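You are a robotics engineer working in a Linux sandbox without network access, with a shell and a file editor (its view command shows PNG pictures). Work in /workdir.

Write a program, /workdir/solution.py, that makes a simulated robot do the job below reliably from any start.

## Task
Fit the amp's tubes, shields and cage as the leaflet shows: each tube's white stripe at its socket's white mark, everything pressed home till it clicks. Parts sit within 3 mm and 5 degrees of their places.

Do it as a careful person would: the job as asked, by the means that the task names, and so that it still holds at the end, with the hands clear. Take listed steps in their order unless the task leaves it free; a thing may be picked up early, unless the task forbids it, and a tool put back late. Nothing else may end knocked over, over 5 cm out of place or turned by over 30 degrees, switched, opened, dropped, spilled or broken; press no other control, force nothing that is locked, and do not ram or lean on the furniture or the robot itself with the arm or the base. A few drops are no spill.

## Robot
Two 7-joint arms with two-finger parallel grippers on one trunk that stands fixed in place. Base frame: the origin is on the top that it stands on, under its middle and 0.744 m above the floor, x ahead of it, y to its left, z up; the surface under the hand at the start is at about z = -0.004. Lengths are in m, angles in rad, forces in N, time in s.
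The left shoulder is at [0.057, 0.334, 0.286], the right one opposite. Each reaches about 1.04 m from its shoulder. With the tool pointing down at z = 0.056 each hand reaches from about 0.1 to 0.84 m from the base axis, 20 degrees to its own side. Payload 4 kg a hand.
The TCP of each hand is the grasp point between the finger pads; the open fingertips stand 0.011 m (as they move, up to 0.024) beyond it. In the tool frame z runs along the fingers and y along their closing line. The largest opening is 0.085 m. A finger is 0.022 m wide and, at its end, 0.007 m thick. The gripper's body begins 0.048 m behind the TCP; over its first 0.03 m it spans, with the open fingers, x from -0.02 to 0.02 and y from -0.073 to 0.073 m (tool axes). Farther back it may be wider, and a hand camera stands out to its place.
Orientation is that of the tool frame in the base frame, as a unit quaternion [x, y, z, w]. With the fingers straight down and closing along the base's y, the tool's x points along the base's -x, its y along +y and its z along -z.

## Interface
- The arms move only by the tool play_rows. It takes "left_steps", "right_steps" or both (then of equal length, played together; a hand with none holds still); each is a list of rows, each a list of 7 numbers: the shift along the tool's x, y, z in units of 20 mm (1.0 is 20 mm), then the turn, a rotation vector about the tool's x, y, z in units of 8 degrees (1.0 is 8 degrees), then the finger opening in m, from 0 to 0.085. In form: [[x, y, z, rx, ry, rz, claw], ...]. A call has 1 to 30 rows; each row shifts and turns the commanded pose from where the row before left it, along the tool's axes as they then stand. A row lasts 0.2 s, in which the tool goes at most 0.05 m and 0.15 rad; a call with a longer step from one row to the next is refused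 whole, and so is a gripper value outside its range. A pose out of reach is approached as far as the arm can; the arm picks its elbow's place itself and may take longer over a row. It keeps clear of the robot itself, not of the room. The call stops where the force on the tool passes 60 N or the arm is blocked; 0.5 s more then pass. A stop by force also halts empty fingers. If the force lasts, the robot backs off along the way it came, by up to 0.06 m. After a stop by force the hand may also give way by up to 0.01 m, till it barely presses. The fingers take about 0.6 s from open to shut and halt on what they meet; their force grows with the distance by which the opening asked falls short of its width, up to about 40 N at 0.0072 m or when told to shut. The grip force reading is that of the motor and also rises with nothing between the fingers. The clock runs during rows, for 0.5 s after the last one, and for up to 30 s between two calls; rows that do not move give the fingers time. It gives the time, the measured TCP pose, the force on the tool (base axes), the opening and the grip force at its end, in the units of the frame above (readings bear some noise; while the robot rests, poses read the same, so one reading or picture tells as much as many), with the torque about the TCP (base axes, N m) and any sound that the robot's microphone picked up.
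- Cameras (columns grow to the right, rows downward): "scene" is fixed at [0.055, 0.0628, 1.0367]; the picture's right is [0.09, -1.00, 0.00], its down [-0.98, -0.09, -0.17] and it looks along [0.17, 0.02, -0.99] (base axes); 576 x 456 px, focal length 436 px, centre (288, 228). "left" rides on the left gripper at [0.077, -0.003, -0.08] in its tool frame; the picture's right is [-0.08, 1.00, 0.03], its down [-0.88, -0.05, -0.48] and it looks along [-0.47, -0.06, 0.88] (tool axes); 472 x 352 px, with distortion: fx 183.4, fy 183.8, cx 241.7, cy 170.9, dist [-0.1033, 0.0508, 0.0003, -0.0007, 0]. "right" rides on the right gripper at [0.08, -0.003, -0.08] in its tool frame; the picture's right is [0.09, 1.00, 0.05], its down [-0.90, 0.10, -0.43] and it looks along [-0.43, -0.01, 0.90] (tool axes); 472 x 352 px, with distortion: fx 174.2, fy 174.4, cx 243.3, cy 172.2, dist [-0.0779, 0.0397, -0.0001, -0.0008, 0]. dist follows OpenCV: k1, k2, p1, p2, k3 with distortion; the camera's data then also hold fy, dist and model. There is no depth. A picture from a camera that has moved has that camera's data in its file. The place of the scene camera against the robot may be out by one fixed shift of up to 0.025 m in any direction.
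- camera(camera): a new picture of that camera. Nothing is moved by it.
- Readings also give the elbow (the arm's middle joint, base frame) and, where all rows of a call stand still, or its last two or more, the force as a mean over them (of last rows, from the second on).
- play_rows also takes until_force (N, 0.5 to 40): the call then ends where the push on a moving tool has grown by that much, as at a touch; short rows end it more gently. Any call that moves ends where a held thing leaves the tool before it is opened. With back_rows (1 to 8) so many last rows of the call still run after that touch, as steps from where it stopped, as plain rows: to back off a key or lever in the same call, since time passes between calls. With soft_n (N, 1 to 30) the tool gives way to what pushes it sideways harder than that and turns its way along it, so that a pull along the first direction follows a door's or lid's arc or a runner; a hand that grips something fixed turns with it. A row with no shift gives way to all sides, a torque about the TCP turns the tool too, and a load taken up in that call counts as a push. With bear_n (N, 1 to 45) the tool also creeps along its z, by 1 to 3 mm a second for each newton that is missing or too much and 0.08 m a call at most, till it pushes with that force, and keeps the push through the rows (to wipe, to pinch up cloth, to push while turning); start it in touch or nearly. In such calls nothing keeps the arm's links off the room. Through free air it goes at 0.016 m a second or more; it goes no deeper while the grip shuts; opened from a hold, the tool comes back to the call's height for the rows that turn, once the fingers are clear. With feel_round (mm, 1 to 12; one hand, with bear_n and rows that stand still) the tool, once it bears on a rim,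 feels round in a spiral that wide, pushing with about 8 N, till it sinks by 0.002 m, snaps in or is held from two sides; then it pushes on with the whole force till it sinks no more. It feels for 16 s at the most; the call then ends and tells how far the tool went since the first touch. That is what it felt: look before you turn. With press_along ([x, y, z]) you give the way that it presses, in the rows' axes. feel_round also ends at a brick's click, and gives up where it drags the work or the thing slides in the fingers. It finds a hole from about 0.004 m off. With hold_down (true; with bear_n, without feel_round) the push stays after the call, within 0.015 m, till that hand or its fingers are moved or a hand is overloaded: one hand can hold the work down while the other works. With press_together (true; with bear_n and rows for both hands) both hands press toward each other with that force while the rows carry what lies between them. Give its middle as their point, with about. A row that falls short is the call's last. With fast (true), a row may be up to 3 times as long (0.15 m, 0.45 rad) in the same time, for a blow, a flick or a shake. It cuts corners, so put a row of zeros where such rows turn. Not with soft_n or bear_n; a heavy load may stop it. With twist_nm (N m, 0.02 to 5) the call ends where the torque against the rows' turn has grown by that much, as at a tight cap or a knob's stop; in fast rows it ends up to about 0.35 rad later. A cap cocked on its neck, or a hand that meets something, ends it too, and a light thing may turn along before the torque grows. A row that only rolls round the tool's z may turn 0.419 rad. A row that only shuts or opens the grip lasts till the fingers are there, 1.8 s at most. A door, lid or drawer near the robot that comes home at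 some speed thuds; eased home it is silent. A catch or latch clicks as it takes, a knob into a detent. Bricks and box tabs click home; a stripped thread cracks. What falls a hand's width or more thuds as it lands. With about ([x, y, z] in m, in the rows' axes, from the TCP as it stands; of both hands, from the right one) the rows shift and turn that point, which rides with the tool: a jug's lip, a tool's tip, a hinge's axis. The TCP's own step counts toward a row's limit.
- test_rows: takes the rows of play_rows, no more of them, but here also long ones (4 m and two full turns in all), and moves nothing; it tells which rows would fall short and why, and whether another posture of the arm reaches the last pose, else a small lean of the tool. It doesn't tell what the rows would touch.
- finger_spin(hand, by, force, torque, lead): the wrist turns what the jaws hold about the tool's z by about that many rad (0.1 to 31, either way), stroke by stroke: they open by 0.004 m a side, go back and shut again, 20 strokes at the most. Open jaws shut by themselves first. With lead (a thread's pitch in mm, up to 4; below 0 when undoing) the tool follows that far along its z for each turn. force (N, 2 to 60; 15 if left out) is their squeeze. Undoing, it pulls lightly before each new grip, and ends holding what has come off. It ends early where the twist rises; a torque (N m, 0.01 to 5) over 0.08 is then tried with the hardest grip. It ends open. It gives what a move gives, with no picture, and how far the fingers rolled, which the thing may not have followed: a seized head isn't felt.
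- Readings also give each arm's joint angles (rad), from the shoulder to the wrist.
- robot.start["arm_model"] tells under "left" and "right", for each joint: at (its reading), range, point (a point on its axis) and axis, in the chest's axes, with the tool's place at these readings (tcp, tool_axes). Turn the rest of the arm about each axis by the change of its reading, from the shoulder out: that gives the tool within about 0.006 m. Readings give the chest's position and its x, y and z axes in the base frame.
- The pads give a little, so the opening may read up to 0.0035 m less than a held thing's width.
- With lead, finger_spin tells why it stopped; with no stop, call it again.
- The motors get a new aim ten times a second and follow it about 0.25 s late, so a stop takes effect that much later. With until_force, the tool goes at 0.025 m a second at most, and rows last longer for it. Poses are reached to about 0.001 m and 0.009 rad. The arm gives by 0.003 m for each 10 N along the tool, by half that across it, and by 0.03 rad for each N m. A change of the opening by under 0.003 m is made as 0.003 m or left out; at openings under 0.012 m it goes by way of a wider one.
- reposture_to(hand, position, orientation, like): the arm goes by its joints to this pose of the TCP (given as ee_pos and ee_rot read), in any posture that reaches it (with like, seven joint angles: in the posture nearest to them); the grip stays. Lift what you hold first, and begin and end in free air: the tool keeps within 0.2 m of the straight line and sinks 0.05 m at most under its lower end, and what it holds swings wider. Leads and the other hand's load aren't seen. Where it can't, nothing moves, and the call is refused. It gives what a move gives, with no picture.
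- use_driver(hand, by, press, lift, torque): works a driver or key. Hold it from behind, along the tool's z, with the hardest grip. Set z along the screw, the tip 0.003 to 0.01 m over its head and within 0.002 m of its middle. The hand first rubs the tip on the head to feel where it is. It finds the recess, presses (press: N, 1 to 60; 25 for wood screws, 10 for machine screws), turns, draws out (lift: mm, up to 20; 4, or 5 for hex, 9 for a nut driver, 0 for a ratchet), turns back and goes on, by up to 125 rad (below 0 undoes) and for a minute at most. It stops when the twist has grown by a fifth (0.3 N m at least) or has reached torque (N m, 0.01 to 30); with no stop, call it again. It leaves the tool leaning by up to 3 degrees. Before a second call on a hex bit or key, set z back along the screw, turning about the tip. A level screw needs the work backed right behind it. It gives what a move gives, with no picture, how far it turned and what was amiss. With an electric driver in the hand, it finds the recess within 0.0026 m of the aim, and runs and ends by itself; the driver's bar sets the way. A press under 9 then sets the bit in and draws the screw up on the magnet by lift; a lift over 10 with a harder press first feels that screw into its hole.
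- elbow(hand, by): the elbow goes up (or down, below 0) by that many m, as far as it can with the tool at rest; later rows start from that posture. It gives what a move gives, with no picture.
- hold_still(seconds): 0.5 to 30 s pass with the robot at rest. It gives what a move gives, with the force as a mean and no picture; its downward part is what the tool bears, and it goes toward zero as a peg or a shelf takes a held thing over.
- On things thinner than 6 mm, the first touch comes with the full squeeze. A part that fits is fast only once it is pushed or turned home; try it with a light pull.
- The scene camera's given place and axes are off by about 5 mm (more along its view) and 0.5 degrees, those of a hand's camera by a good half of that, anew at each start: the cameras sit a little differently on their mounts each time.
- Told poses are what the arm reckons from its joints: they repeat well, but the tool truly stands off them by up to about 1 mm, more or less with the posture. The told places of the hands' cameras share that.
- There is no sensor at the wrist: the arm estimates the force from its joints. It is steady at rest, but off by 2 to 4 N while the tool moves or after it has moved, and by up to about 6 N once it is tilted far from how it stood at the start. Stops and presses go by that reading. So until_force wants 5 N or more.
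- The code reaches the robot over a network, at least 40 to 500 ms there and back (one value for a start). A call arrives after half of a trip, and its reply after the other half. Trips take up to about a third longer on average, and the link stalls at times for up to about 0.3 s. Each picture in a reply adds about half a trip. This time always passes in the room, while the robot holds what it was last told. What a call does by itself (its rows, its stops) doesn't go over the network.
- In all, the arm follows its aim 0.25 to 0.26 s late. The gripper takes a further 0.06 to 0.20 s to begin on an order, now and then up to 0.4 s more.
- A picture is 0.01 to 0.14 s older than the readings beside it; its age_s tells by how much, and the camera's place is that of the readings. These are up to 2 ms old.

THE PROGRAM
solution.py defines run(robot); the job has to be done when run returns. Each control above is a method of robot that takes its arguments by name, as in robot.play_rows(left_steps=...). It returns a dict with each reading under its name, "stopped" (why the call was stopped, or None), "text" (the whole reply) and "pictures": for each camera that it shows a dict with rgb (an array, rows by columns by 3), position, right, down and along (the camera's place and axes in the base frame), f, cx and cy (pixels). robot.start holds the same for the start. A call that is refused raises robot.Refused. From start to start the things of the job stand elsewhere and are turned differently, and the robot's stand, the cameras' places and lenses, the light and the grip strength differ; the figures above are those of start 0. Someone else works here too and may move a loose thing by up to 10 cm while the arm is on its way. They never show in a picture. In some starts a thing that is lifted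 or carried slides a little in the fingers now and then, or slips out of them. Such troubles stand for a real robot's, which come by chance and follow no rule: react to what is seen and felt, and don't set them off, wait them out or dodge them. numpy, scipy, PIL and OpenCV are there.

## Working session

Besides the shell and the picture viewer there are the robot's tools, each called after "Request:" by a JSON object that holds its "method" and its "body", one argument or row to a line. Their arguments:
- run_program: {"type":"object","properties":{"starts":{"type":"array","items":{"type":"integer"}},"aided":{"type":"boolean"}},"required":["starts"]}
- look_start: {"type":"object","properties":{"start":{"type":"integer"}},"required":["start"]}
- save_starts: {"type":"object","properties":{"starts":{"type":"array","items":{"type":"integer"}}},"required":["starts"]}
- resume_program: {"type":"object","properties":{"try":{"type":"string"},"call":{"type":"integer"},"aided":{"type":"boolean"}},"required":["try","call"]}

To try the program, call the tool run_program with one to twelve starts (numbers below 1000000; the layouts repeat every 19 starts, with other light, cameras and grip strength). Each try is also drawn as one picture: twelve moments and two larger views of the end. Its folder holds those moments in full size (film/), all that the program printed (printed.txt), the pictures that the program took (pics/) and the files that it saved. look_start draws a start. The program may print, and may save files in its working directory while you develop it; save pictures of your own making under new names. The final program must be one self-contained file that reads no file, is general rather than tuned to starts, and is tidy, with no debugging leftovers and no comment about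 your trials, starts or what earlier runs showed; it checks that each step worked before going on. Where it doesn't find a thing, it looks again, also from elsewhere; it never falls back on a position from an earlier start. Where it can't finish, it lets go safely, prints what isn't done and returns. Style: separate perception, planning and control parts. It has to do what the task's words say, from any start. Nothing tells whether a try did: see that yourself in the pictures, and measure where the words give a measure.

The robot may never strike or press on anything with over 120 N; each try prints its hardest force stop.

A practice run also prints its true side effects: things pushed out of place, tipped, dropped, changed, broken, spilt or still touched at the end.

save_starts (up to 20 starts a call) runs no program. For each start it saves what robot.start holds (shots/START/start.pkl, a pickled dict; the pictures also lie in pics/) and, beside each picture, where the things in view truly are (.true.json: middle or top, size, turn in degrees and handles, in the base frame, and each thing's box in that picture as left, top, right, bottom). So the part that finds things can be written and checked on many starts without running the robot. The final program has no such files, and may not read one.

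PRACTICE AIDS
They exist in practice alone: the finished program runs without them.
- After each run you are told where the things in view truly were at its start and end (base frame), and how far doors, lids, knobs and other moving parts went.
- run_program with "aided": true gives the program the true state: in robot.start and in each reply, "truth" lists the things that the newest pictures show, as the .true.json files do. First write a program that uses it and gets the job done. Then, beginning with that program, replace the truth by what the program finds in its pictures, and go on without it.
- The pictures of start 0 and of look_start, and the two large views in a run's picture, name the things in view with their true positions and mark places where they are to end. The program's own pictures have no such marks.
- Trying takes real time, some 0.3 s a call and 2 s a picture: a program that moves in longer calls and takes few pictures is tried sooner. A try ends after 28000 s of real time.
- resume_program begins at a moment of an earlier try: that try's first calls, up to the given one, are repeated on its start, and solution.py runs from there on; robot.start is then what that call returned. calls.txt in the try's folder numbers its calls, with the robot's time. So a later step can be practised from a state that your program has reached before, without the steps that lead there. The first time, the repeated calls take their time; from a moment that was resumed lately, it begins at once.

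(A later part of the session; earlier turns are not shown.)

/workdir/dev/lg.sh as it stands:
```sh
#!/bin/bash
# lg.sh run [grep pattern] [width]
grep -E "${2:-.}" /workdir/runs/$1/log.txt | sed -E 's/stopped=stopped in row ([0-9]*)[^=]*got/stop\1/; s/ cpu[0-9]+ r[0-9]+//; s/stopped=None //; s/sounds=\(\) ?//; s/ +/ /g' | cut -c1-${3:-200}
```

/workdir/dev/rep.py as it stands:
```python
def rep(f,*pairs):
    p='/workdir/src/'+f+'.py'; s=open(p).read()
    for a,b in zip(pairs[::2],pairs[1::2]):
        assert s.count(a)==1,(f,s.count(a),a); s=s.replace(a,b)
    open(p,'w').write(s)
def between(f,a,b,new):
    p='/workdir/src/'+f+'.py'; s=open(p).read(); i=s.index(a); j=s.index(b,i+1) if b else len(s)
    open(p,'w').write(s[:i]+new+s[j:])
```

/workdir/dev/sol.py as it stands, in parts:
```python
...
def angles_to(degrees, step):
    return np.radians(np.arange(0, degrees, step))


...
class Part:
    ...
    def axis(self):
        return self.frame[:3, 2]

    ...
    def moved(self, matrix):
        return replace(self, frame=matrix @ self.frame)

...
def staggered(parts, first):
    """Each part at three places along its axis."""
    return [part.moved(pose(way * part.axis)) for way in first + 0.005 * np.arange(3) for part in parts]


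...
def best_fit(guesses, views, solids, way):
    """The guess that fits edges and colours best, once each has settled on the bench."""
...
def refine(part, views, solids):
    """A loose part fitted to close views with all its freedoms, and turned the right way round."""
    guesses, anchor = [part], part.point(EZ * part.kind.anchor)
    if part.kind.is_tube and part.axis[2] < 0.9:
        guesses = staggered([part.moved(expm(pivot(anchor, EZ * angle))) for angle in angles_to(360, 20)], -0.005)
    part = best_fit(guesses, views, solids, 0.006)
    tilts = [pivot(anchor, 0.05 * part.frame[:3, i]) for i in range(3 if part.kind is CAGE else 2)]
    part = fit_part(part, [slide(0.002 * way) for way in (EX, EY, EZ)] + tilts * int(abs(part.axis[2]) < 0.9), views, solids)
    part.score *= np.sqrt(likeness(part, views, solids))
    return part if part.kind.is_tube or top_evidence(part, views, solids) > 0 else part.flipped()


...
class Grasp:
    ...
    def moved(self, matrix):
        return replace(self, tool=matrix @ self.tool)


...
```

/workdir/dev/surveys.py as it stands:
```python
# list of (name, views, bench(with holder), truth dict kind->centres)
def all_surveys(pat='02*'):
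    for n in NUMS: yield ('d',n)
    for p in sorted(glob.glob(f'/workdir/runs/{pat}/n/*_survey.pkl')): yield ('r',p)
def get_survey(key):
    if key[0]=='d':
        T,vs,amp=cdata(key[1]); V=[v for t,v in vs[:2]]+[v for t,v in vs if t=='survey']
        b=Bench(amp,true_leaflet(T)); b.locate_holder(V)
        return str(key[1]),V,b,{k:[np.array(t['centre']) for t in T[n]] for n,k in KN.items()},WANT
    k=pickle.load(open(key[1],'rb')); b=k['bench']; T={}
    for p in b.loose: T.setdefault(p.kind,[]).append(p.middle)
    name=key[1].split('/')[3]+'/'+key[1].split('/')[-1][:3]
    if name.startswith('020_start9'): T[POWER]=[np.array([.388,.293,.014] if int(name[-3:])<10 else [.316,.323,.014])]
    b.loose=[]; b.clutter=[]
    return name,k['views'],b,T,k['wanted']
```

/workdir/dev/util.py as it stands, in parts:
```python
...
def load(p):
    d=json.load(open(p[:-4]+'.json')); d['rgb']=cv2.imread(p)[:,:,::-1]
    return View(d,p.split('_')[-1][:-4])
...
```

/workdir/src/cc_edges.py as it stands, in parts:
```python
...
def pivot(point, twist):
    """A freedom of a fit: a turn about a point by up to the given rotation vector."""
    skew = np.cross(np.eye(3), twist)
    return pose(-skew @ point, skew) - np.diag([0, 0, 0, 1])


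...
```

```bash
cd /workdir && cat dev/t_ex.py; grep -h "examine cage" runs/02[01]_*/log.txt | sed -E 's/ cpu[0-9]+ r[0-9]+//' | cut -c1-200; dev/lg.sh 021_start54 . 300 | sed -n 126,160p | grep -v checkp; cat src/f_bench.py
```

```text
exec(open('/workdir/dev/util.py').read()); exec(open('/workdir/dev/surveys.py').read())
from multiprocessing import Pool
cv2.setNumThreads(1)
def one(n):
    name,V,b,T,W=get_survey(('d',n)); _,vs,_=cdata(n); b.survey(V,W); s=f'{n:2d}'
    for nm,k in KN.items():
        for i,c in enumerate(T[k]):
            P=[p for p in b.loose if p.kind is k and np.linalg.norm(p.middle-c)<.06]
            if not P: s+=f' {nm} MISSING'; continue
            p=min(P,key=lambda p:np.linalg.norm(p.middle-c)); f=refine(p,[v for g,v in vs if g==f'{nm}{i}'],b.screens(p))
            s+=f" {k.name[:3]}{'^'*int(abs(p.axis[2])>.9)} {p.score*100:.0f}>{f.score*100:.0f}({np.linalg.norm(f.middle-c)*1000:.0f})"
    return s
with Pool(2) as P:
    for s in P.imap(one,NUMS): print(s,flush=True)
164 c759 t1504 examine cage score=0.4647 shift=[ 0.0007 -0.0004 -0.0004] ends=(0.3656218 -1.974758) TRUTH [([0.417, -0.272, 0.021], 110.0, 90)]
169 c778 t1547 examine cage score=0.4034 shift=[-0.0009  0.0012 -0.0001] ends=(0.59144187 -2.0403485) TRUTH [([0.417, -0.27, 0.021], 138.0, 90)]
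168 c863 t1579 examine cage score=0.3595 shift=[-0.0002  0.0003 -0.0005] ends=(-2.1438143 0.6458314) TRUTH [([0.409, -0.272, 0.02], -64.0, 90)]
173 c881 t1624 examine cage score=0.4302 shift=[ 0.0032 -0.0007 -0.0002] ends=(0.52221584 -2.2314014) TRUTH [([0.37, -0.293, 0.02], -65.0, 90)]
226 c1256 t2608 examine cage score=0.4115 shift=[-0.0008  0.0002 -0.0009] ends=(0.47079414 -1.8440839) TRUTH [([0.337, -0.325, 0.024], 167.0, 90)]
244 c1381 t2862 examine cage score=0.3513 shift=[-0.0001 -0.0004 -0.0006] ends=(-1.633143 0.5856516) TRUTH [([0.039, -0.191, 0.024], 40.0, 90)]
138 c755 t1653 examine cage score=0.6098 shift=[ 0.0007  0.0013 -0.0014] ends=(-1.6455071 0.6616654) TRUTH [([0.376, -0.154, 0.017], 19.0, 90)]
143 c775 t1697 examine cage score=0.4715 shift=[ 0.0005 -0.0004  0.0004] ends=(0.7061452 -1.9925977) TRUTH [([0.372, -0.166, 0.017], 18.0, 90)]
162 c849 t1723 examine cage score=0.4921 shift=[ 0.0004  0.0004 -0.0009] ends=(-2.0923963 0.62489486) TRUTH [([0.402, -0.381, 0.023], 18.0, 90)]
172 c933 t1886 examine cage score=0.5168 shift=[-0.0003  0.0011 -0.0008] ends=(-2.202485 -0.00695212) TRUTH [([0.277, -0.362, 0.023], -81.0, 90)]
204 c1143 t2565 examine cage score=0.3067 shift=[-0.0002 -0.0005  0.0011] ends=(-1.1761138 -1.2831548) TRUTH [([0.373, -0.345, 0.026], 58.0, 90)]
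209 c1161 t2609 examine cage score=0.279 shift=[-0.0004  0.0002 -0.0004] ends=(-1.1259029 -1.3181181) TRUTH [([0.365, -0.333, 0.026], 59.0, 90)]
217 c1247 t2829 examine cage score=0.413 shift=[-0.0001 -0.0006 -0.0001] ends=(-2.4330137 0.4320611) TRUTH [([0.372, -0.312, 0.026], 66.0, 90)]
222 c1267 t2880 examine cage score=0.5044 shift=[0.0011 0.0004 0.0002] ends=(0.51280856 -2.413503) TRUTH [([0.373, -0.313, 0.026], 52.0, 90)]
145 c682 t1303 examine cage score=0.4968 shift=[-0.0003 -0.0002 -0.0003] ends=(0.10283799 -1.8560448) TRUTH [([0.44, -0.325, 0.023], 175.0, 90)]
166 c726 t1535 examine cage score=0.4578 shift=[-0.0007  0.     -0.0007] ends=(0.49714094 -1.8369008) TRUTH [([0.407, -0.286, 0.024], 164.0, 90)]
157 c748 t1766 examine cage score=0.4794 shift=[-0.001  -0.0003 -0.0011] ends=(0.3783434 -1.8134979) TRUTH [([0.344, -0.279, 0.02], 166.0, 90)]
142 c689 t1647 examine cage score=0.4586 shift=[ 0.0005  0.     -0.001 ] ends=(-2.1877887 0.30404553) TRUTH [([0.443, -0.293, 0.022], 79.0, 90)]
178 c1230 t2518 examine cage score=0.2786 shift=[-0.     -0.0008 -0.0008] ends=(-0.9911955 -1.0112811) TRUTH [([0.584, -0.117, 0.02], 80.0, 90)]
186 c1302 t2673 examine cage score=0.5202 shift=[ 0.0001 -0.     -0.0012] ends=(-2.2085867 -0.3403652) TRUTH [([0.594, -0.095, 0.02], 73.0, 90)]
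195 c1381 t2854 examine cage score=0.4544 shift=[ 0.0001  0.001  -0.0005] ends=(-2.1250906 -0.03116025) TRUTH [([0.339, -0.131, 0.02], -89.0, 90)]
200 c1399 t2893 examine cage score=0.4124 shift=[ 0.0021 -0.001   0.    ] ends=(0.2545377 -2.0138454) TRUTH [([0.322, -0.177, 0.02], -89.0, 90)]
156 c746 t1427 examine cage score=0.4451 shift=[ 0.0005  0.0008 -0.0009] ends=(0.3013012 -1.6577654) TRUTH [([0.463, -0.326, 0.023], 93.0, 90)]
144 c699 t1460 examine cage score=0.5338 shift=[-0.     -0.0003 -0.0007] ends=(-1.9373331 0.48165324) TRUTH [([0.456, -0.269, 0.021], 16.0, 90)]
128 c611 t1345 examine cage score=0.521 shift=[-0.0004 -0.0003 -0.0007] ends=(-1.8811637 0.63517314) TRUTH [([0.37, -0.133, 0.017], -28.0, 90)]
133 c634 t1396 examine cage score=0.08341 shift=[ 0.0025  0.0029 -0.0023] ends=(-1.7288198 -2.0210645) TRUTH [([0.373, -0.135, 0.017], 5.0, 90)]
137 c705 t1547 examine cage score=0.5365 shift=[-0.0002 -0.     -0.0005] ends=(-1.9991076 0.5429554) TRUTH [([0.373, -0.135, 0.017], 5.0, 90)]
142 c724 t1584 examine cage score=0.3794 shift=[ 0.0057 -0.0034  0.0002] ends=(0.597406 -1.9285877) TRUTH [([0.376, -0.139, 0.017], 17.0, 90)]
148 c788 t1707 examine cage score=0.5342 shift=[-0.0001  0.0001 -0.0005] ends=(-1.9627075 0.8104538) TRUTH [([0.376, -0.139, 0.017], 17.0, 90)]
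153 c806 t1746 examine cage score=0.1198 shift=[ 0.0036  0.0023 -0.0013] ends=(-1.8895904 -2.0190847) TRUTH [([0.379, -0.143, 0.017], 27.0, 90)]
157 c868 t1882 examine cage score=0.5115 shift=[-0.0004 -0.0002 -0.0006] ends=(-1.8037565 0.67378205) TRUTH [([0.379, -0.143, 0.017], 27.0, 90)]
126 c599 t1312 verify shield score=0.4341 shift=[-0.0005 -0.0004 0. ] stripe=0 followed=(0.4136 0.0005849) TRUTH [([0.344, 0.141, 0.088], -30.0, 0), ([0.344, 0.2, 0.088], 119.0, 0), ([0.369, 0.098, 0.053], -90.0, 0)]
128 c611 t1345 examine cage score=0.521 shift=[-0.0004 -0.0003 -0.0007] ends=(-1.8811637 0.63517314) TRUTH [([0.37, -0.133, 0.017], -28.0, 90)]
129 c611 t1345 grasp cage cost=None
130 c618 t1363 confirm cage score=0.7341 shift=[-0.0003 0.0003 0. ] TRUTH [([0.37, -0.133, 0.017], -28.0, 90)]
131 c620 t1368 touch stop10 height=-0.0004877 force=[ 0.3 -1. 2.7]
132 c623 t1374 shove what=cage plan=[0. 0. 1.0472] force=[-0.6 0.7 9.4] went=[0.0003 0.0006 0.0002]
133 c634 t1396 examine cage score=0.08341 shift=[ 0.0025 0.0029 -0.0023] ends=(-1.7288198 -2.0210645) TRUTH [([0.373, -0.135, 0.017], 5.0, 90)]
134 c634 t1396 setback text=the cage is not where it was expected
136 c697 t1515 survey found=((cage 0.57 [ 0.3736 -0.1345 0.0174]))
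137 c705 t1547 examine cage score=0.5365 shift=[-0.0002 -0. -0.0005] ends=(-1.9991076 0.5429554) TRUTH [([0.373, -0.135, 0.017], 5.0, 90)]
138 c705 t1547 grasp cage cost=None
139 c708 t1552 confirm cage score=0.6897 shift=[ 0. -0.0004 0. ] TRUTH [([0.373, -0.135, 0.017], 5.0, 90)]
140 c710 t1557 touch stop9 height=-0.0001659 force=[-0.3 -0.5 4.2]
141 c713 t1562 shove what=cage plan=[0. 0. 0.5236] force=[-0.1 0.2 9.3] went=[ 0.0011 0.0003 -0.0002]
142 c724 t1584 examine cage score=0.3794 shift=[ 0.0057 -0.0034 0.0002] ends=(0.597406 -1.9285877) TRUTH [([0.376, -0.139, 0.017], 17.0, 90)]
143 c724 t1584 grasp cage cost=None
144 c727 t1593 confirm cage score=0.5844 shift=[-0.0044 -0.0017 0. ] TRUTH [([0.376, -0.139, 0.017], 17.0, 90)]
145 c727 t1593 setback text=the cage has moved
147 c780 t1676 survey found=((cage 0.46 [ 0.3763 -0.139 0.0174]))
148 c788 t1707 examine cage score=0.5342 shift=[-0.0001 0.0001 -0.0005] ends=(-1.9627075 0.8104538) TRUTH [([0.376, -0.139, 0.017], 17.0, 90)]
149 c788 t1707 grasp cage cost=None
150 c791 t1713 confirm cage score=0.5705 shift=[-0.0001 -0.0003 0. ] TRUTH [([0.376, -0.139, 0.017], 17.0, 90)]
151 c793 t1718 touch stop10 height=-0.0004085 force=[ 0.4 -0.4 4. ]
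152 c796 t1723 shove what=cage plan=[0. 0. 0.5236] force=[-1.4 0.4 9. ] went=[0.001 0.0001 0.0002]
153 c806 t1746 examine cage score=0.1198 shift=[ 0.0036 0.0023 -0.0013] ends=(-1.8895904 -2.0190847) TRUTH [([0.379, -0.143, 0.017], 27.0, 90)]
154 c806 t1746 setback text=the cage is not where it was expected
156 c860 t1852 survey found=((cage 0.48 [ 0.3791 -0.1432 0.0174]))
157 c868 t1882 examine cage score=0.5115 shift=[-0.0004 -0.0002 -0.0006] ends=(-1.8037565 0.67378205) TRUTH [([0.379, -0.143, 0.017], 27.0, 90)]
158 c868 t1882 grasp cage cost=0.1025
159 c873 t1890 confirm cage score=0.4932 shift=[ 0.0011 -0.0026 0. ] TRUTH [([0.379, -0.143, 0.017], 27.0, 90)]
160 c876 t1896 reach hand=right short=0.0002893 force=[1.3 0.5 2. ]
# ======================================================================================
# Perception: what lies on the bench
# ======================================================================================

GLIMPSED, FOUND = 0.11, 0.16


class Map:
    """A plan of part of the bench at one height, each spot taken from the views most above it.

    It holds each spot's colour, and how busy the pictures are there.
    """

    STEP = 0.002

    def __init__(self, views, centre, reach, solids):
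        self.sheet = sheet_at(pose(centre), reach, self.STEP)
        total = np.zeros(self.sheet.shape, np.float32)
        weight, rises = np.zeros((2, *self.sheet.shape[:2]), np.float32)
        for view in views:
            steep = unit(view.eye - self.sheet)[..., 2]
            near = steep > 0.7
            tone, seen = view.plan_view(self.sheet[near], solids)
            share = seen * steep[near] ** 12 / (view.eye[2] - centre[2]) ** 4
            light = np.full(near.shape, np.nan)
            light[near] = np.where(seen, np.log(tone.mean(-1) + 0.15), np.nan)
            rises[near] += np.nan_to_num(np.hypot(*np.gradient(light))[near]) * share
            total[near] += tone * share[:, None]
            weight[near] += share
        self.seen = weight > 0
        self.tone = np.where(self.seen[..., None], total / np.maximum(weight, 1e-9)[..., None], np.float32(1))
        self.busy = rises / np.maximum(weight, 1e-9)

    def outside(self, solids, margin):
        free = self.seen.copy()
        for solid in solids:
            free[free] = solid.distance(self.sheet[free]) > margin
        return free

    @staticmethod
    def vivid(tone):
        logs = np.log(tone + 0.15)
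        return logs + 1.5 * (logs - logs.mean(-1, keepdims=True))

    def matches(self, patches, scale, angles, free, count):
        """The places and headings at which the plan correlates best with a sketch made of patches."""
        logs = self.vivid(self.tone) * free[..., None]
        powers = np.dstack([free, logs.mean(-1), (logs ** 2).mean(-1)]).astype(np.float32)
        local = sheet_at(pose(), scale * np.hypot(max(np.abs(patches[0][:2])), patches[0][2]) + 0.002, self.STEP)
        scores = []
        for angle in angles:
            along, across, _ = np.moveaxis(local @ turn(EZ * angle) / scale, -1, 0)
            sketch, window = np.full(local.shape, patches[0][3]), None
            for start, end, half, tone in patches:
                inside = np.minimum(np.minimum(along - start, end - along), half - np.abs(across))
                cover = ramp(inside, -self.STEP, self.STEP)
                window = np.float32(cover / cover.sum()) if window is None else window
                sketch += cover[..., None] * (tone - sketch)
            sketch = self.vivid(sketch)
            sketch -= (sketch.mean(-1) * window).sum()
            share, mean, square = np.moveaxis(correlate(powers, window), -1, 0)
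            mean /= np.maximum(share, 0.1)
            product = sum(correlate(logs[..., i], sketch[..., i] * window) for i in range(3)) / 3
            product -= mean * correlate(powers[..., 0], sketch.mean(-1) * window)
            variance = np.maximum(square - share * mean ** 2, 0) + 0.01
            scores.append(product / np.sqrt(variance * ((sketch ** 2).mean(-1) * window).sum()) * (share > 0.55))
        turned = np.argmax(scores, axis=0)
        cells = peaks(np.max(scores, axis=0), 5, 0.25)[:count]
        DEBUG["ncc"] = np.max(scores, axis=0)[tuple(cells.T)]  # DEV
        return [(self.sheet[tuple(cell)], angles[turned[tuple(cell)]]) for cell in cells]


def sketch_of(kind):
    """How a lying part looks from above: patches (from, to, half width, tone) about its anchor."""
    top, side = kind.length, max(kind.radius, kind.half_width)
    if kind.is_tube:
        base = np.array(kind.base_tone)
        patches = [(-0.005, top + 0.008, side + 0.007, 0.8), (0, PINS, 0.003, base), (PINS, BASE_TOP, side, base),
                   (*LABEL, side - 0.003, base + 0.1), (PINS, BASE_TOP, 0.005, base + 0.55),
                   (BASE_TOP, top, kind.top_radius, 0.58), (BASE_TOP, 0.041, 0.005, 0.85)]
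    elif kind is SHIELD:
        patches = [(-0.012, top + 0.012, side + 0.008, 0.85), (0, top, side, 1.0), (0, top, 0.009, 2.0)]
    else:
        patches = [(-0.03, top + 0.03, side + 0.03, 0.85), (-0.005, top + 0.005, side + 0.005, 0.4)]
    return [(start - kind.anchor, end - kind.anchor, half, tone) for start, end, half, tone in patches]


SHIELD_TOP_SKETCH = [(-0.026, 0.026, 0.026, 0.9), (-0.015, 0.015, 0.015, 1.6), (-0.006, 0.006, 0.006, 0.4)]
HOLDER_SKETCH = [(-0.135, 0.135, 0.045, 0.85), (-0.12, 0.12, 0.03, 0.4), (-0.119, 0.119, 0.0245, (1.35, 1.0, 0.7))]
HOLDER_SKETCH += [(x - 0.009, x + 0.009, 0.009, 0.4) for x, _, _ in HOLDER_HOLES]


def find_clutter(plan, bench_height, known):
    """Boxes round whatever stands out from the bench top and is none of the known solids."""
    free = plan.outside(known, 0.003)
    logs = np.log(plan.tone + 0.15)
    filled = np.where(free[..., None], logs, blur(logs * free[..., None], 12) / (blur(free, 12)[..., None] + 1e-6))
    ground = cv2.medianBlur(np.uint8(np.clip(filled * 80 + 140, 0, 255)), 45) / 80 - 1.75
    odd = filled - ground
    level = odd.mean(-1)
    glint = cv2.dilate(np.uint8((blur(level, 1) - blur(level, 3) > 0.17) & plan.outside(known, 0.008)), disc(5))
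    mask = np.uint8(((np.ptp(odd, axis=-1) > 0.2) | (level > 0.3) | (glint > 0)) & free)
    mask = ndimage.binary_fill_holes(cv2.morphologyEx(mask, cv2.MORPH_CLOSE, disc(2))) & free
    labels, count = ndimage.label(cv2.morphologyEx(np.uint8(mask), cv2.MORPH_OPEN, disc(3)))
    solids = []
    for label in range(1, count + 1):
        centre, size, angle = cv2.minAreaRect(np.float32(plan.sheet[labels == label][:, :2]))
        is_small = max(size) < 0.036
        half = np.full(2, 0.013) if is_small else np.array(size) / 2 + 0.001
        solids.append(block(pose((*centre, bench_height)) @ spin(np.radians(angle)),
                            (*-half, 0), (*half, 0.017 if is_small else 0.032), is_small))
    return solids


def find_leaflet(views, amp):
    """The leaflet that leans behind the amp, as a solid."""
    def outline(_):
        corners = PAGE_WIDTH / 2 * np.outer([1, -1, -1, 1, 1], EY) + PAGE_HEIGHT * np.outer([0, 0, 1, 1, 0], EZ)
        return np.vstack([straight(a, b, 0.025) for a, b in zip(corners, corners[1:])])

    def fit(frame, rounds):
        foot = frame[:3, 3]
        grow = 0.06 * (pose(-foot) - np.diag([0, 0, 0, 1]))
        return fit_outline(outline, frame, on_bench(foot, 0.022, 0.09) + [grow, slide(EZ * 0.008)],
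                           views, amp.solids()[:2], rounds)

    views = nearest_views(views, amp.point([0.2, 0, 0.12]), (), 6)
    guesses = [amp.frame @ pose((0.12 * amp.scale + x, y, 0)) @ spin(angle) @ pose(axes=turn(EY * PAGE_LEAN))
               for x, y, angle in grid((0.025, 0.065), np.arange(-0.16, 0.17, 0.04), (-0.16, 0, 0.16))]
    fits = sorted((fit(guess, (1.0,)) for guess in guesses), key=lambda f: -f[1])
    frame, support = max((fit(frame, (0.6, 0.3, 0.1)) for frame, _ in fits[:4]), key=lambda f: f[1])
    size = np.linalg.norm(frame[:3, 0])
    DEBUG["leaflet"] = support  # DEV
    if support < 0.3:
        return None
    return block(pose(frame[:3, 3], frame[:3, :3] / size), (-0.002, -size * PAGE_WIDTH / 2 - 0.002, 0),
                 (0.16, size * PAGE_WIDTH / 2 + 0.002, size * PAGE_HEIGHT + 0.005))


def find_holder(plan, views, amp, solids):
    """The pose of the wooden tube holder, or None."""
    fits = [fit_holder(pose((*place[:2], amp.bench)) @ spin(angle), nearest_views(views, place, solids, 6), amp, solids, 0.02)
            for place, angle in plan.matches(HOLDER_SKETCH, amp.scale, angles_to(180, 6), plan.seen, 6)]
    frame, support = max(fits, key=lambda fit: fit[1], default=(None, 0))
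    DEBUG["holder"] = DEBUG["ncc"][0], support  # DEV
    return frame if support > 0.3 else None


def fit_holder(frame, views, amp, solids, way):
    return fit_outline(lambda eye: box_outline(eye, *amp.scale * HOLDER), frame,
                       on_bench(frame[:3, 3], way, 5 * way), views, solids, (1.0, 0.4, 0.15))


@dataclass
class Bench:
    """All that is known to stand and lie about, and the parts that a close look did not bear out."""
    amp: Amp
    leaflet: Solid
    holder: np.ndarray = None
    loose: list = field(default_factory=list)
    seated: list = field(default_factory=list)
    clutter: list = field(default_factory=list)
    mistaken: list = field(default_factory=list)

    def screens(self, without=None):
        """The solids that hide things from the cameras."""
        parts = [part.solid() for part in self.loose + self.seated if part is not without]
        return self.amp.solids()[:2] + [self.leaflet] + trunk_solids() + self.holder_solids()[:1] + parts

    def holder_solids(self):
        return [] if self.holder is None else [block(self.holder, *self.amp.scale * box) for box in (HOLDER, HOLDER_PAD)]

    def solids(self, without=None):
        parts = [part.solid() for part in self.loose + self.seated if part is not without]
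        return self.amp.solids() + [self.leaflet] + trunk_solids() + self.holder_solids() + parts + self.clutter

    def in_holder(self, part):
        return self.holder is not None and part.axis[2] > 0.9 and self.holder_solids()[0].distance(part.frame[:3, 3]) < 0

    def move_holder(self, matrix):
        for part in filter(self.in_holder, self.loose):
            part.frame = matrix @ part.frame
        self.holder = matrix @ self.holder

    def with_holder_moved(self, matrix):
        bench = replace(self, loose=[copy(part) for part in self.loose])
        bench.move_holder(matrix)
        return bench

    def covered_by(self, cover):
        return [part for part in self.seated if part is not cover and cover.solid().distance(part.middle) < 0]

    def amp_outline(self, eye):
        """The edges of the chassis, of the empty sockets and of the uncovered seated parts."""
        amp = self.amp
        pieces = [box_outline(eye, *amp.scale * CHASSIS, 0.025)]
        socket = amp.scale * np.array([PLATE[1, 2], SOCKET_TOP, SOCKET_RADIUS])
        for foot in amp.scale * np.outer(SOCKET_Y[len(self.seated):], EY):
            pieces.append(foot + drum_outline(eye - foot, *socket, rims=(False, True)))
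        covered = [part for cover in self.seated if not cover.kind.is_tube for part in self.covered_by(cover)]
        for part in self.seated:
            if part not in covered:
                local = inverse(amp.frame) @ part.frame
                pieces.append(carry(local, part_outline(part, carry(inverse(local), eye))))
        return np.vstack(pieces)

    def fit_amp(self, views, way, solids=(), change=np.zeros(5)):
        guess = self.amp.nudged(change).frame
        return fit_outline(self.amp_outline, guess, on_bench(guess[:3, 3], way, 6 * way), views, solids, (1.0, 0.4, 0.15))

    def follow_amp(self, views):
        """Moves the amp with its parts to where the views show it, if it has shifted. Tells if they show it."""
        frame, support = self.fit_amp(views, 0.01)
        if support < FOUND:
            shifts = np.linspace(-0.09, 0.09, 7)
            frame, support = max((self.fit_amp(views, 0.017, change=change)
                                  for change in grid(shifts, shifts, [0], (-0.2, 0, 0.2), [0])), key=lambda fit: fit[1])
        motion, ends = frame @ inverse(self.amp.frame), np.array([self.amp.socket(0), self.amp.socket(3)])
        DEBUG["amp"] = support, np.linalg.norm(carry(motion, ends) - ends, axis=1).max()  # DEV
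        if support > FOUND and np.linalg.norm(carry(motion, ends) - ends, axis=1).max() > 0.0018:
            self.amp.frame = frame
            for part in self.seated:
                part.frame = motion @ part.frame
        return support > FOUND

    def has_room(self, part, slack):
        """Whether the part's axis keeps off the known solids."""
        axis = carry(part.frame, np.outer(np.linspace(0.25, 0.75, 4), EZ * part.length))
        return min(solid.distance(axis).min() for solid in self.screens()) > part.radius - slack

    def guesses(self, kind, plan, high_plan):
        """Groups of poses worth trying wherever the plans hint at a part, and how far off they may be."""
        amp, free = self.amp, plan.outside(self.screens() + self.holder_solids(), 0.002)
        angles = angles_to(360 if kind.is_tube else 180, 15)
        for place, angle in plan.matches(sketch_of(kind), amp.scale, angles, free, 3 if kind is CAGE else 12):
            poses = lying_poses(kind, amp, place)
            if kind is CAGE:
                yield poses + standing_poses(kind, amp, place), 0.022
            elif kind is SHIELD:
                yield [part for part in poses if abs(part.axis @ heading(angle)) > 0.9], 0.009
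            else:
                yield [part for part in poses if self.has_room(part, 0.009)], 0.004
        if kind.is_tube:
            for cell in peaks(blur(plan.busy * free, 3.5), 5, 0)[:10]:
                poses = staggered(lying_poses(kind, amp, plan.sheet[tuple(cell)]), -0.001)
                yield [part for part in poses if self.has_room(part, 0.012)], 0.007
        if kind is SHIELD:
            for place, _ in high_plan.matches(SHIELD_TOP_SKETCH, amp.scale, [0.0], high_plan.seen, 10):
                yield standing_poses(kind, amp, place), 0.006

    def fits(self, groups, views):
        screens = self.screens()
        for poses, way in groups:
            seeing = poses and nearest_views(views, poses[0].point(EZ * poses[0].kind.anchor), screens, 5)
            if len(seeing) > 1:
                yield best_fit(poses, seeing, screens, way)

    def admit(self, fits, wanted):
        """Takes the best of the fits for loose parts, and strikes them off the wanted list."""
        def rank(part):
            errors = [known for known in self.mistaken if known.kind is part.kind and known.solid().distance(part.middle) < 0]
            return -part.score * 0.5 ** len(errors)

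        for part in sorted(fits, key=rank):
            DEBUG["found"].append(part)  # DEV
            has_room = self.has_room(part, 0.008) or part.kind.is_tube and self.in_holder(part)
            is_new = all(known.solid().distance(part.middle) > 0.005 for known in self.loose)
            if part.score > GLIMPSED and part.kind in wanted and has_room and is_new:
                wanted.remove(part.kind)
                self.loose.append(part)

    def plan(self, views, height):
        return Map(views, (0.33, 0, self.amp.bench + height * self.amp.scale), (0.39, 0.54), self.screens())

    def locate_holder(self, views):
        self.holder = None
        self.holder = find_holder(self.plan(views, 0.02), views, self.amp, self.screens())

    def survey(self, views, wanted):
        """Finds the wanted parts and whatever else lies about."""
        wanted, self.loose, self.clutter = list(wanted), [], []
        DEBUG["found"] = []  # DEV
        holes = [] if self.holder is None else [self.holder @ pose(hole) for hole in self.amp.scale * HOLDER_HOLES]
        in_holes = list(self.fits([([Part(kind, self.amp.scale, hole)], 0.004)
                                   for hole in holes for kind in set(wanted) if kind.is_tube], views))
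        self.admit([tube for tube in in_holes if tube.score > FOUND], wanted)
        plan, high_plan = self.plan(views, 0.016), self.plan(views, SHIELD.length)
        for kind in (CAGE, RECTIFIER, PREAMP, POWER, SHIELD):
            if kind in wanted:
                faint = [tube for tube in in_holes if tube.kind is kind]
                self.admit([*faint, *self.fits(self.guesses(kind, plan, high_plan), views)], wanted)
        DEBUG["plan"] = plan  # DEV
        self.clutter = find_clutter(self.plan(views, 0.015), self.amp.bench, self.solids())

    def refit_near(self, part, views):
        """Fits the holder and the loose parts next to a part anew, from its close views."""
        if self.holder is not None and self.holder_solids()[0].distance(part.middle) < 0.07:
            screens = self.amp.solids() + [loose.solid() for loose in self.loose]
            frame, support = fit_holder(self.holder, views, self.amp, screens, 0.006)
            self.holder = frame if support > 0.3 else self.holder
        for near in self.loose:
            if near is not part and near.solid().distance(part.middle) < 0.07:
                found = best_fit([near], views, self.screens(near), 0.005)
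                near.frame = found.frame if found.score > FOUND else near.frame
```

```bash
cd /workdir && cat src/cc_edges.py | sed -n 1,149p && python3 - <<'E'
exec(open('/workdir/dev/rep.py').read())
rep('e_parts','''    if part.kind.is_tube and part.axis[2] < 0.9:
        guesses = staggered([part.moved(expm(pivot(anchor, EZ * angle))) for angle in angles_to(360, 20)], -0.005)
    part = best_fit(guesses, views, solids, 0.006)
''','''    if abs(part.axis[2]) < 0.9 or part.kind is CAGE:
        angles = angles_to(360, 20) if part.kind.is_tube else angles_to(180, 15)
        guesses = [part.moved(expm(pivot(anchor, EZ * angle))) for angle in angles]
        guesses = staggered(guesses, -0.005) if part.kind.is_tube else guesses
    part = best_fit(guesses, views, solids, 0.006 if part.kind.is_tube else 0.012)
''')
E
cat > dev/t_ex2.py <<'E'
exec(open('/workdir/dev/util.py').read())
from multiprocessing import Pool
import time
cv2.setNumThreads(1)
def one(p):
    k=pickle.load(open(p,'rb'))
    if k['part'].kind.is_tube: return None
    t=time.time(); f=refine(k['part'],k['views'],k['screens']); o=k['found']
    return f"{p.split('/')[3]}/{p.split('/')[-1][:3]} {f.kind.name} {o.score:.2f}>{f.score:.2f} d{np.linalg.norm(f.middle-o.middle)*1000:.1f} a{np.degrees(np.arccos(np.clip(f.axis@o.axis,-1,1))):.0f} ends {np.round(DEBUG['ends'],2)} {time.time()-t:.1f}s"
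with Pool(2) as P:
    for s in P.imap(one,sorted(glob.glob(f'/workdir/runs/{sys.argv[1]}/n/*_examine.pkl'))):
        if s: print(s,flush=True)
E
python3 dev/t_ex2.py '021*'
```

```text
# ======================================================================================
# Perception: fitting outlines to the edges in pictures
# ======================================================================================

def cut(curve, count):
    """A curve over 0..1 as short pieces of four points each."""
    return curve(((np.arange(count * 4) + 0.5) / (count * 4))[:, None]).reshape(count, 4, 3)


def straight(start, end, size=0.01):
    start, end = np.asarray(start, float), np.asarray(end, float)
    return cut(lambda share: start + share * (end - start), max(1, round(np.linalg.norm(end - start) / size)))


def circle(centre, radius, size=0.008):
    return cut(lambda share: centre + radius * heading(2 * np.pi * share[:, 0]), max(6, round(6.3 * radius / size)))


def drum_outline(eye, low, high, radius, rims=(True, True), lids=(True, True)):
    """The edges of a cylinder along z that show from the eye. A lid is an end that nothing covers."""
    facing, side = np.arctan2(eye[1], eye[0]), np.hypot(eye[0], eye[1])
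    pieces = [np.empty((0, 4, 3))]
    if side > 1.5 * radius:
        for sign in (-1, 1):
            flank = radius * heading(facing + sign * np.arccos(radius / side))
            pieces.append(straight(flank + low * EZ, flank + high * EZ))
    for height, outward, has_rim, is_lid in zip((low, high), (-1, 1), rims, lids):
        if has_rim:
            arcs = circle(height * EZ, radius)
            in_front = (arcs[..., :2] @ eye[:2]).min(1) > radius ** 2
            pieces.append(arcs[in_front | (is_lid and outward * unit(eye - height * EZ)[2] > 0.1)])
    return np.vstack(pieces)


def box_outline(eye, low, high, size=0.012):
    corners = np.array([low, high], float)
    pieces = []
    for along in range(3):
        a, b = (along + 1) % 3, (along + 2) % 3
        for i, j in np.ndindex(2, 2):
            if (2 * i - 1) * (eye[a] - corners[i, a]) > 0 or (2 * j - 1) * (eye[b] - corners[j, b]) > 0:
                ends = corners.copy()
                ends[:, a], ends[:, b] = corners[i, a], corners[j, b]
                pieces.append(straight(*ends, size))
    return np.vstack(pieces)


def slide(way):
    """A freedom of a fit: a shift by up to the given way."""
    return pose(way, np.zeros((3, 3))) - np.diag([0, 0, 0, 1])


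def pivot(point, twist):
    """A freedom of a fit: a turn about a point by up to the given rotation vector."""
    skew = np.cross(np.eye(3), twist)
    return pose(-skew @ point, skew) - np.diag([0, 0, 0, 1])


def on_bench(point, way, angle):
    return [slide(EX * way), slide(EY * way), pivot(point, EZ * angle)]


class EdgeSearch:
    """The edges that lie across an outline in several views, and how the freedoms shift the outline."""

    STEP = 0.5

    def __init__(self, outline, frame, freedoms, views, solids):
        found, whole = [], 1e-9
        for view in views:
            pieces = carry(frame, outline(carry(inverse(frame), view.eye)))
            pixels = view.project(pieces)
            lengths = np.linalg.norm(pixels[:, 0] - pixels[:, -1], axis=1)
            seen = view.sees(pieces, solids).all(1) & (lengths > 1)
            whole += np.minimum(lengths / 5, 1).sum()
            if seen.any():
                middles, pixels = pieces[seen].mean(1), pixels[seen]
                normals = unit(np.gradient(pixels, axis=1)[..., ::-1] * [1, -1])
                moved = view.project(np.array([middles] + [middles + 0.01 * carry(f, middles) for f in freedoms]))
                slopes = ((moved[1:] - moved[0]) * normals.mean(1)).sum(-1).T / 0.01
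                if any(view.drift for view in views):
                    slopes = np.hstack([slopes, view.drift * normals.mean(1)])
                found.append((view, pixels, normals, slopes, np.minimum(lengths[seen] / 5, 1)))
        self.count = sum(len(f[1]) for f in found)
        if not self.count:
            return
        self.slopes, self.weights = np.vstack([f[3] for f in found]), np.concatenate([f[4] for f in found])
        self.in_sight = self.weights.sum() / whole
        reach = min(int(np.linalg.norm(self.slopes, axis=1).max() * 1.2) + 5, 50)
        self.offsets = np.arange(-reach, reach + 0.1, self.STEP)
        colours = np.vstack([sample(view.tone, pixels[:, :, None] + normals[:, :, None] * self.offsets[:, None]).mean(1)
                             for view, pixels, normals, _, _ in found])
        rise = np.sqrt((np.gradient(colours, self.STEP, axis=1) ** 2).mean(-1))
        before, after = np.roll(rise, 1, axis=1), np.roll(rise, -1, axis=1)
        contrast = (rise / (colours.mean(-1) + 0.15)) ** 2
        self.strength = contrast / (contrast + 0.045 ** 2) * (rise >= before) * (rise > after)
        self.places = self.offsets + self.STEP * summit(before, rise, after)

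    def spread(self, sigma):
        taps = np.arange(-int(6 * sigma), int(6 * sigma) + 1) * self.STEP
        spread = np.exp(ndimage.grey_dilation(np.log(self.strength + 1e-6), mode="nearest",
                                              structure=-0.5 * (taps[None] / sigma) ** 2))
        spread[:, [0, -1]] = 0
        return np.float32(spread)

    def support(self, trials, sigma):
        """For each row of values the share of the outline that lies on edges."""
        columns = np.clip(np.float32(trials @ self.slopes.T - self.offsets[0]) / self.STEP, 0, len(self.offsets) - 1)
        rows = np.tile(np.arange(self.count, dtype=np.float32), (len(trials), 1))
        return cv2.remap(self.spread(sigma), columns, rows, cv2.INTER_LINEAR) @ self.weights / self.weights.sum()

    def merit(self, values):
        """The support beyond what the pictures' edges give by chance."""
        chance = self.spread(0.7).mean(1) @ self.weights / self.weights.sum()
        return float((self.support(values[None], 0.7)[0] - chance) / (1 - chance)) * min(1, self.in_sight / 0.5)

    def best(self):
        """The values with the most support: a random search that narrows, then least squares."""
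        random, count = np.random.default_rng(0), self.slopes.shape[1]
        span = np.median(np.linalg.norm(self.slopes, axis=1))
        trials = np.vstack([np.zeros(count), random.uniform(-1, 1, (60 * count ** 2, count))])
        for scatter in (0.15, 0.06, 0.025):
            kept = trials[np.argsort(-self.support(trials, max(0.7, scatter * span * 0.6)))[:12]]
            trials = np.vstack([kept, kept.repeat(8 * count, 0) + random.normal(0, scatter, (96 * count, count))])
        values, every = kept[0], np.arange(self.count)
        for sigma in (1.0, 1.0, 0.8, 0.8, 0.7, 0.7):
            pull = self.strength * np.exp(-0.5 * ((self.places - (self.slopes @ values)[:, None]) / sigma) ** 2)
            nearest = pull.argmax(1)
            weighted = self.slopes.T * (pull[every, nearest] * self.weights)
            values = np.linalg.solve(weighted @ self.slopes + 2 * np.eye(count), weighted @ self.places[every, nearest])
        return values


def fit_outline(outline, frame, freedoms, views, solids=(), rounds=(1.0, 0.25)):
    """The pose near `frame` at which the outline lies best on the pictures' edges, and its support.

    Views that may have drifted are brought into line with it.
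    """
    support = 0.0
    for share in rounds:
        search = EdgeSearch(outline, frame, np.multiply(freedoms, share), views, solids)
        if search.count < 8:
            return frame, 0.0
        values = search.best()
        frame = expm(np.tensordot(values[:len(freedoms)] * share, freedoms, 1)) @ frame
        support = search.merit(values)
        for view in views:
            view.centre = view.centre + view.drift * values[-2:]
    return frame, support
021_start39/172 shield 0.39>0.39 d0.0 a0 ends [-0.43  0.  ] 0.3s
021_start39/178 shield 0.36>0.37 d0.0 a0 ends [-0.57  0.  ] 0.3s
021_start39/204 shield 0.36>0.37 d0.0 a0 ends [0.92 0.  ] 0.2s
021_start39/226 cage 0.41>0.42 d0.0 a0 ends [ 0.47 -1.84] 0.3s
021_start39/244 cage 0.35>0.35 d0.0 a0 ends [-1.63  0.59] 0.3s
021_start40/085 shield 0.42>0.42 d0.0 a0 ends [-0.72  1.84] 0.3s
021_start40/108 shield 0.37>0.37 d0.0 a0 ends [-1.15  0.  ] 0.3s
021_start40/138 cage 0.61>0.61 d0.0 a0 ends [-1.65  0.66] 0.3s
021_start40/143 cage 0.47>0.47 d0.0 a0 ends [ 0.71 -1.99] 0.3s
021_start41/106 shield 0.41>0.41 d0.0 a0 ends [ 0.8  -0.54] 0.3s
021_start41/135 shield 0.01>0.03 d15.9 a26 ends [-0.2  -0.33] 0.3s
021_start41/139 shield 0.29>0.29 d0.0 a0 ends [-1.11  0.53] 0.3s
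021_start41/162 cage 0.49>0.50 d0.1 a0 ends [-2.09  0.6 ] 0.3s
021_start41/172 cage 0.52>0.52 d0.7 a0 ends [-2.21 -0.  ] 0.3s
021_start44/143 shield 0.43>0.44 d0.0 a0 ends [-1.13  0.61] 0.3s
021_start44/170 shield 0.41>0.41 d0.0 a0 ends [-0.55  0.55] 0.3s
021_start44/179 shield 0.45>0.46 d0.0 a0 ends [-0.67  0.  ] 0.3s
021_start44/204 cage 0.31>0.48 d6.5 a90 ends [-2.38  0.42] 0.3s
021_start44/209 cage 0.28>0.47 d6.2 a90 ends [-2.34  0.46] 0.3s
021_start44/217 cage 0.41>0.41 d0.0 a0 ends [-2.43  0.43] 0.3s
021_start44/222 cage 0.50>0.51 d0.0 a0 ends [ 0.51 -2.41] 0.3s
021_start46/090 shield 0.32>0.32 d0.1 a0 ends [-0.53  0.  ] 0.3s
021_start46/118 shield 0.42>0.41 d0.0 a0 ends [-0.46  0.  ] 0.2s
021_start46/145 cage 0.50>0.50 d0.0 a0 ends [ 0.1  -1.86] 0.3s
021_start47/115 shield 0.31>0.31 d0.0 a0 ends [ 0.88 -0.55] 0.3s
021_start47/140 shield 0.35>0.36 d0.0 a0 ends [-0.73  0.  ] 0.3s
021_start47/166 cage 0.46>0.47 d0.2 a0 ends [ 0.5  -1.83] 0.3s
021_start48/106 shield 0.36>0.36 d0.0 a0 ends [-0.53  0.  ] 0.3s
021_start48/129 shield 0.36>0.36 d0.1 a0 ends [0.96 0.  ] 0.2s
021_start48/137 shield 0.32>0.32 d0.0 a0 ends [0.   1.03] 0.2s
021_start48/157 cage 0.48>0.48 d0.0 a0 ends [ 0.38 -1.81] 0.3s
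021_start49/101 shield 0.53>0.53 d0.0 a0 ends [1.55 0.  ] 0.1s
021_start49/118 shield 0.52>0.52 d0.0 a0 ends [1.39 0.  ] 0.3s
021_start49/142 cage 0.46>0.46 d0.0 a0 ends [-2.19  0.3 ] 0.3s
021_start51/114 shield 0.33>0.32 d0.0 a0 ends [-0.91  0.95] 0.3s
021_start51/147 shield 0.42>0.42 d0.0 a0 ends [0.87 0.  ] 0.2s
021_start51/178 cage 0.28>0.44 d7.0 a90 ends [-2.19 -0.17] 0.3s
021_start51/186 cage 0.52>0.52 d0.0 a0 ends [-2.21 -0.34] 0.2s
021_start51/195 cage 0.45>0.46 d0.0 a0 ends [-2.13 -0.03] 0.4s
021_start51/200 cage 0.41>0.41 d0.0 a0 ends [ 0.25 -2.01] 0.3s
021_start52/104 shield 0.37>0.36 d0.0 a0 ends [0.76 0.  ] 0.3s
021_start52/129 shield 0.35>0.34 d0.0 a0 ends [-0.76  0.  ] 0.3s
021_start52/156 cage 0.45>0.44 d0.0 a0 ends [ 0.29 -1.66] 0.3s
021_start53/100 shield 0.44>0.45 d0.0 a0 ends [-0.84  0.54] 0.3s
021_start53/122 shield 0.41>0.40 d0.0 a0 ends [ 1.38 -0.44] 0.3s
021_start53/144 cage 0.53>0.53 d0.0 a0 ends [-1.94  0.48] 0.3s
021_start54/085 shield 0.44>0.44 d0.1 a0 ends [ 0.54 -1.1 ] 0.3s
021_start54/106 shield 0.51>0.50 d0.1 a0 ends [-0.44  0.  ] 0.3s
021_start54/128 cage 0.52>0.52 d0.0 a0 ends [-1.88  0.63] 0.3s
021_start54/133 cage 0.08>0.52 d5.3 a7 ends [-1.97  0.82] 0.3s
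021_start54/137 cage 0.54>0.54 d0.0 a0 ends [-2.    0.54] 0.3s
021_start54/142 cage 0.38>0.49 d4.5 a0 ends [-1.9   0.66] 0.3s
021_start54/148 cage 0.53>0.53 d0.0 a0 ends [-1.96  0.81] 0.3s
021_start54/153 cage 0.12>0.52 d7.1 a7 ends [-1.98  0.77] 0.3s
021_start54/157 cage 0.51>0.51 d0.0 a0 ends [-1.8   0.67] 0.3s
```

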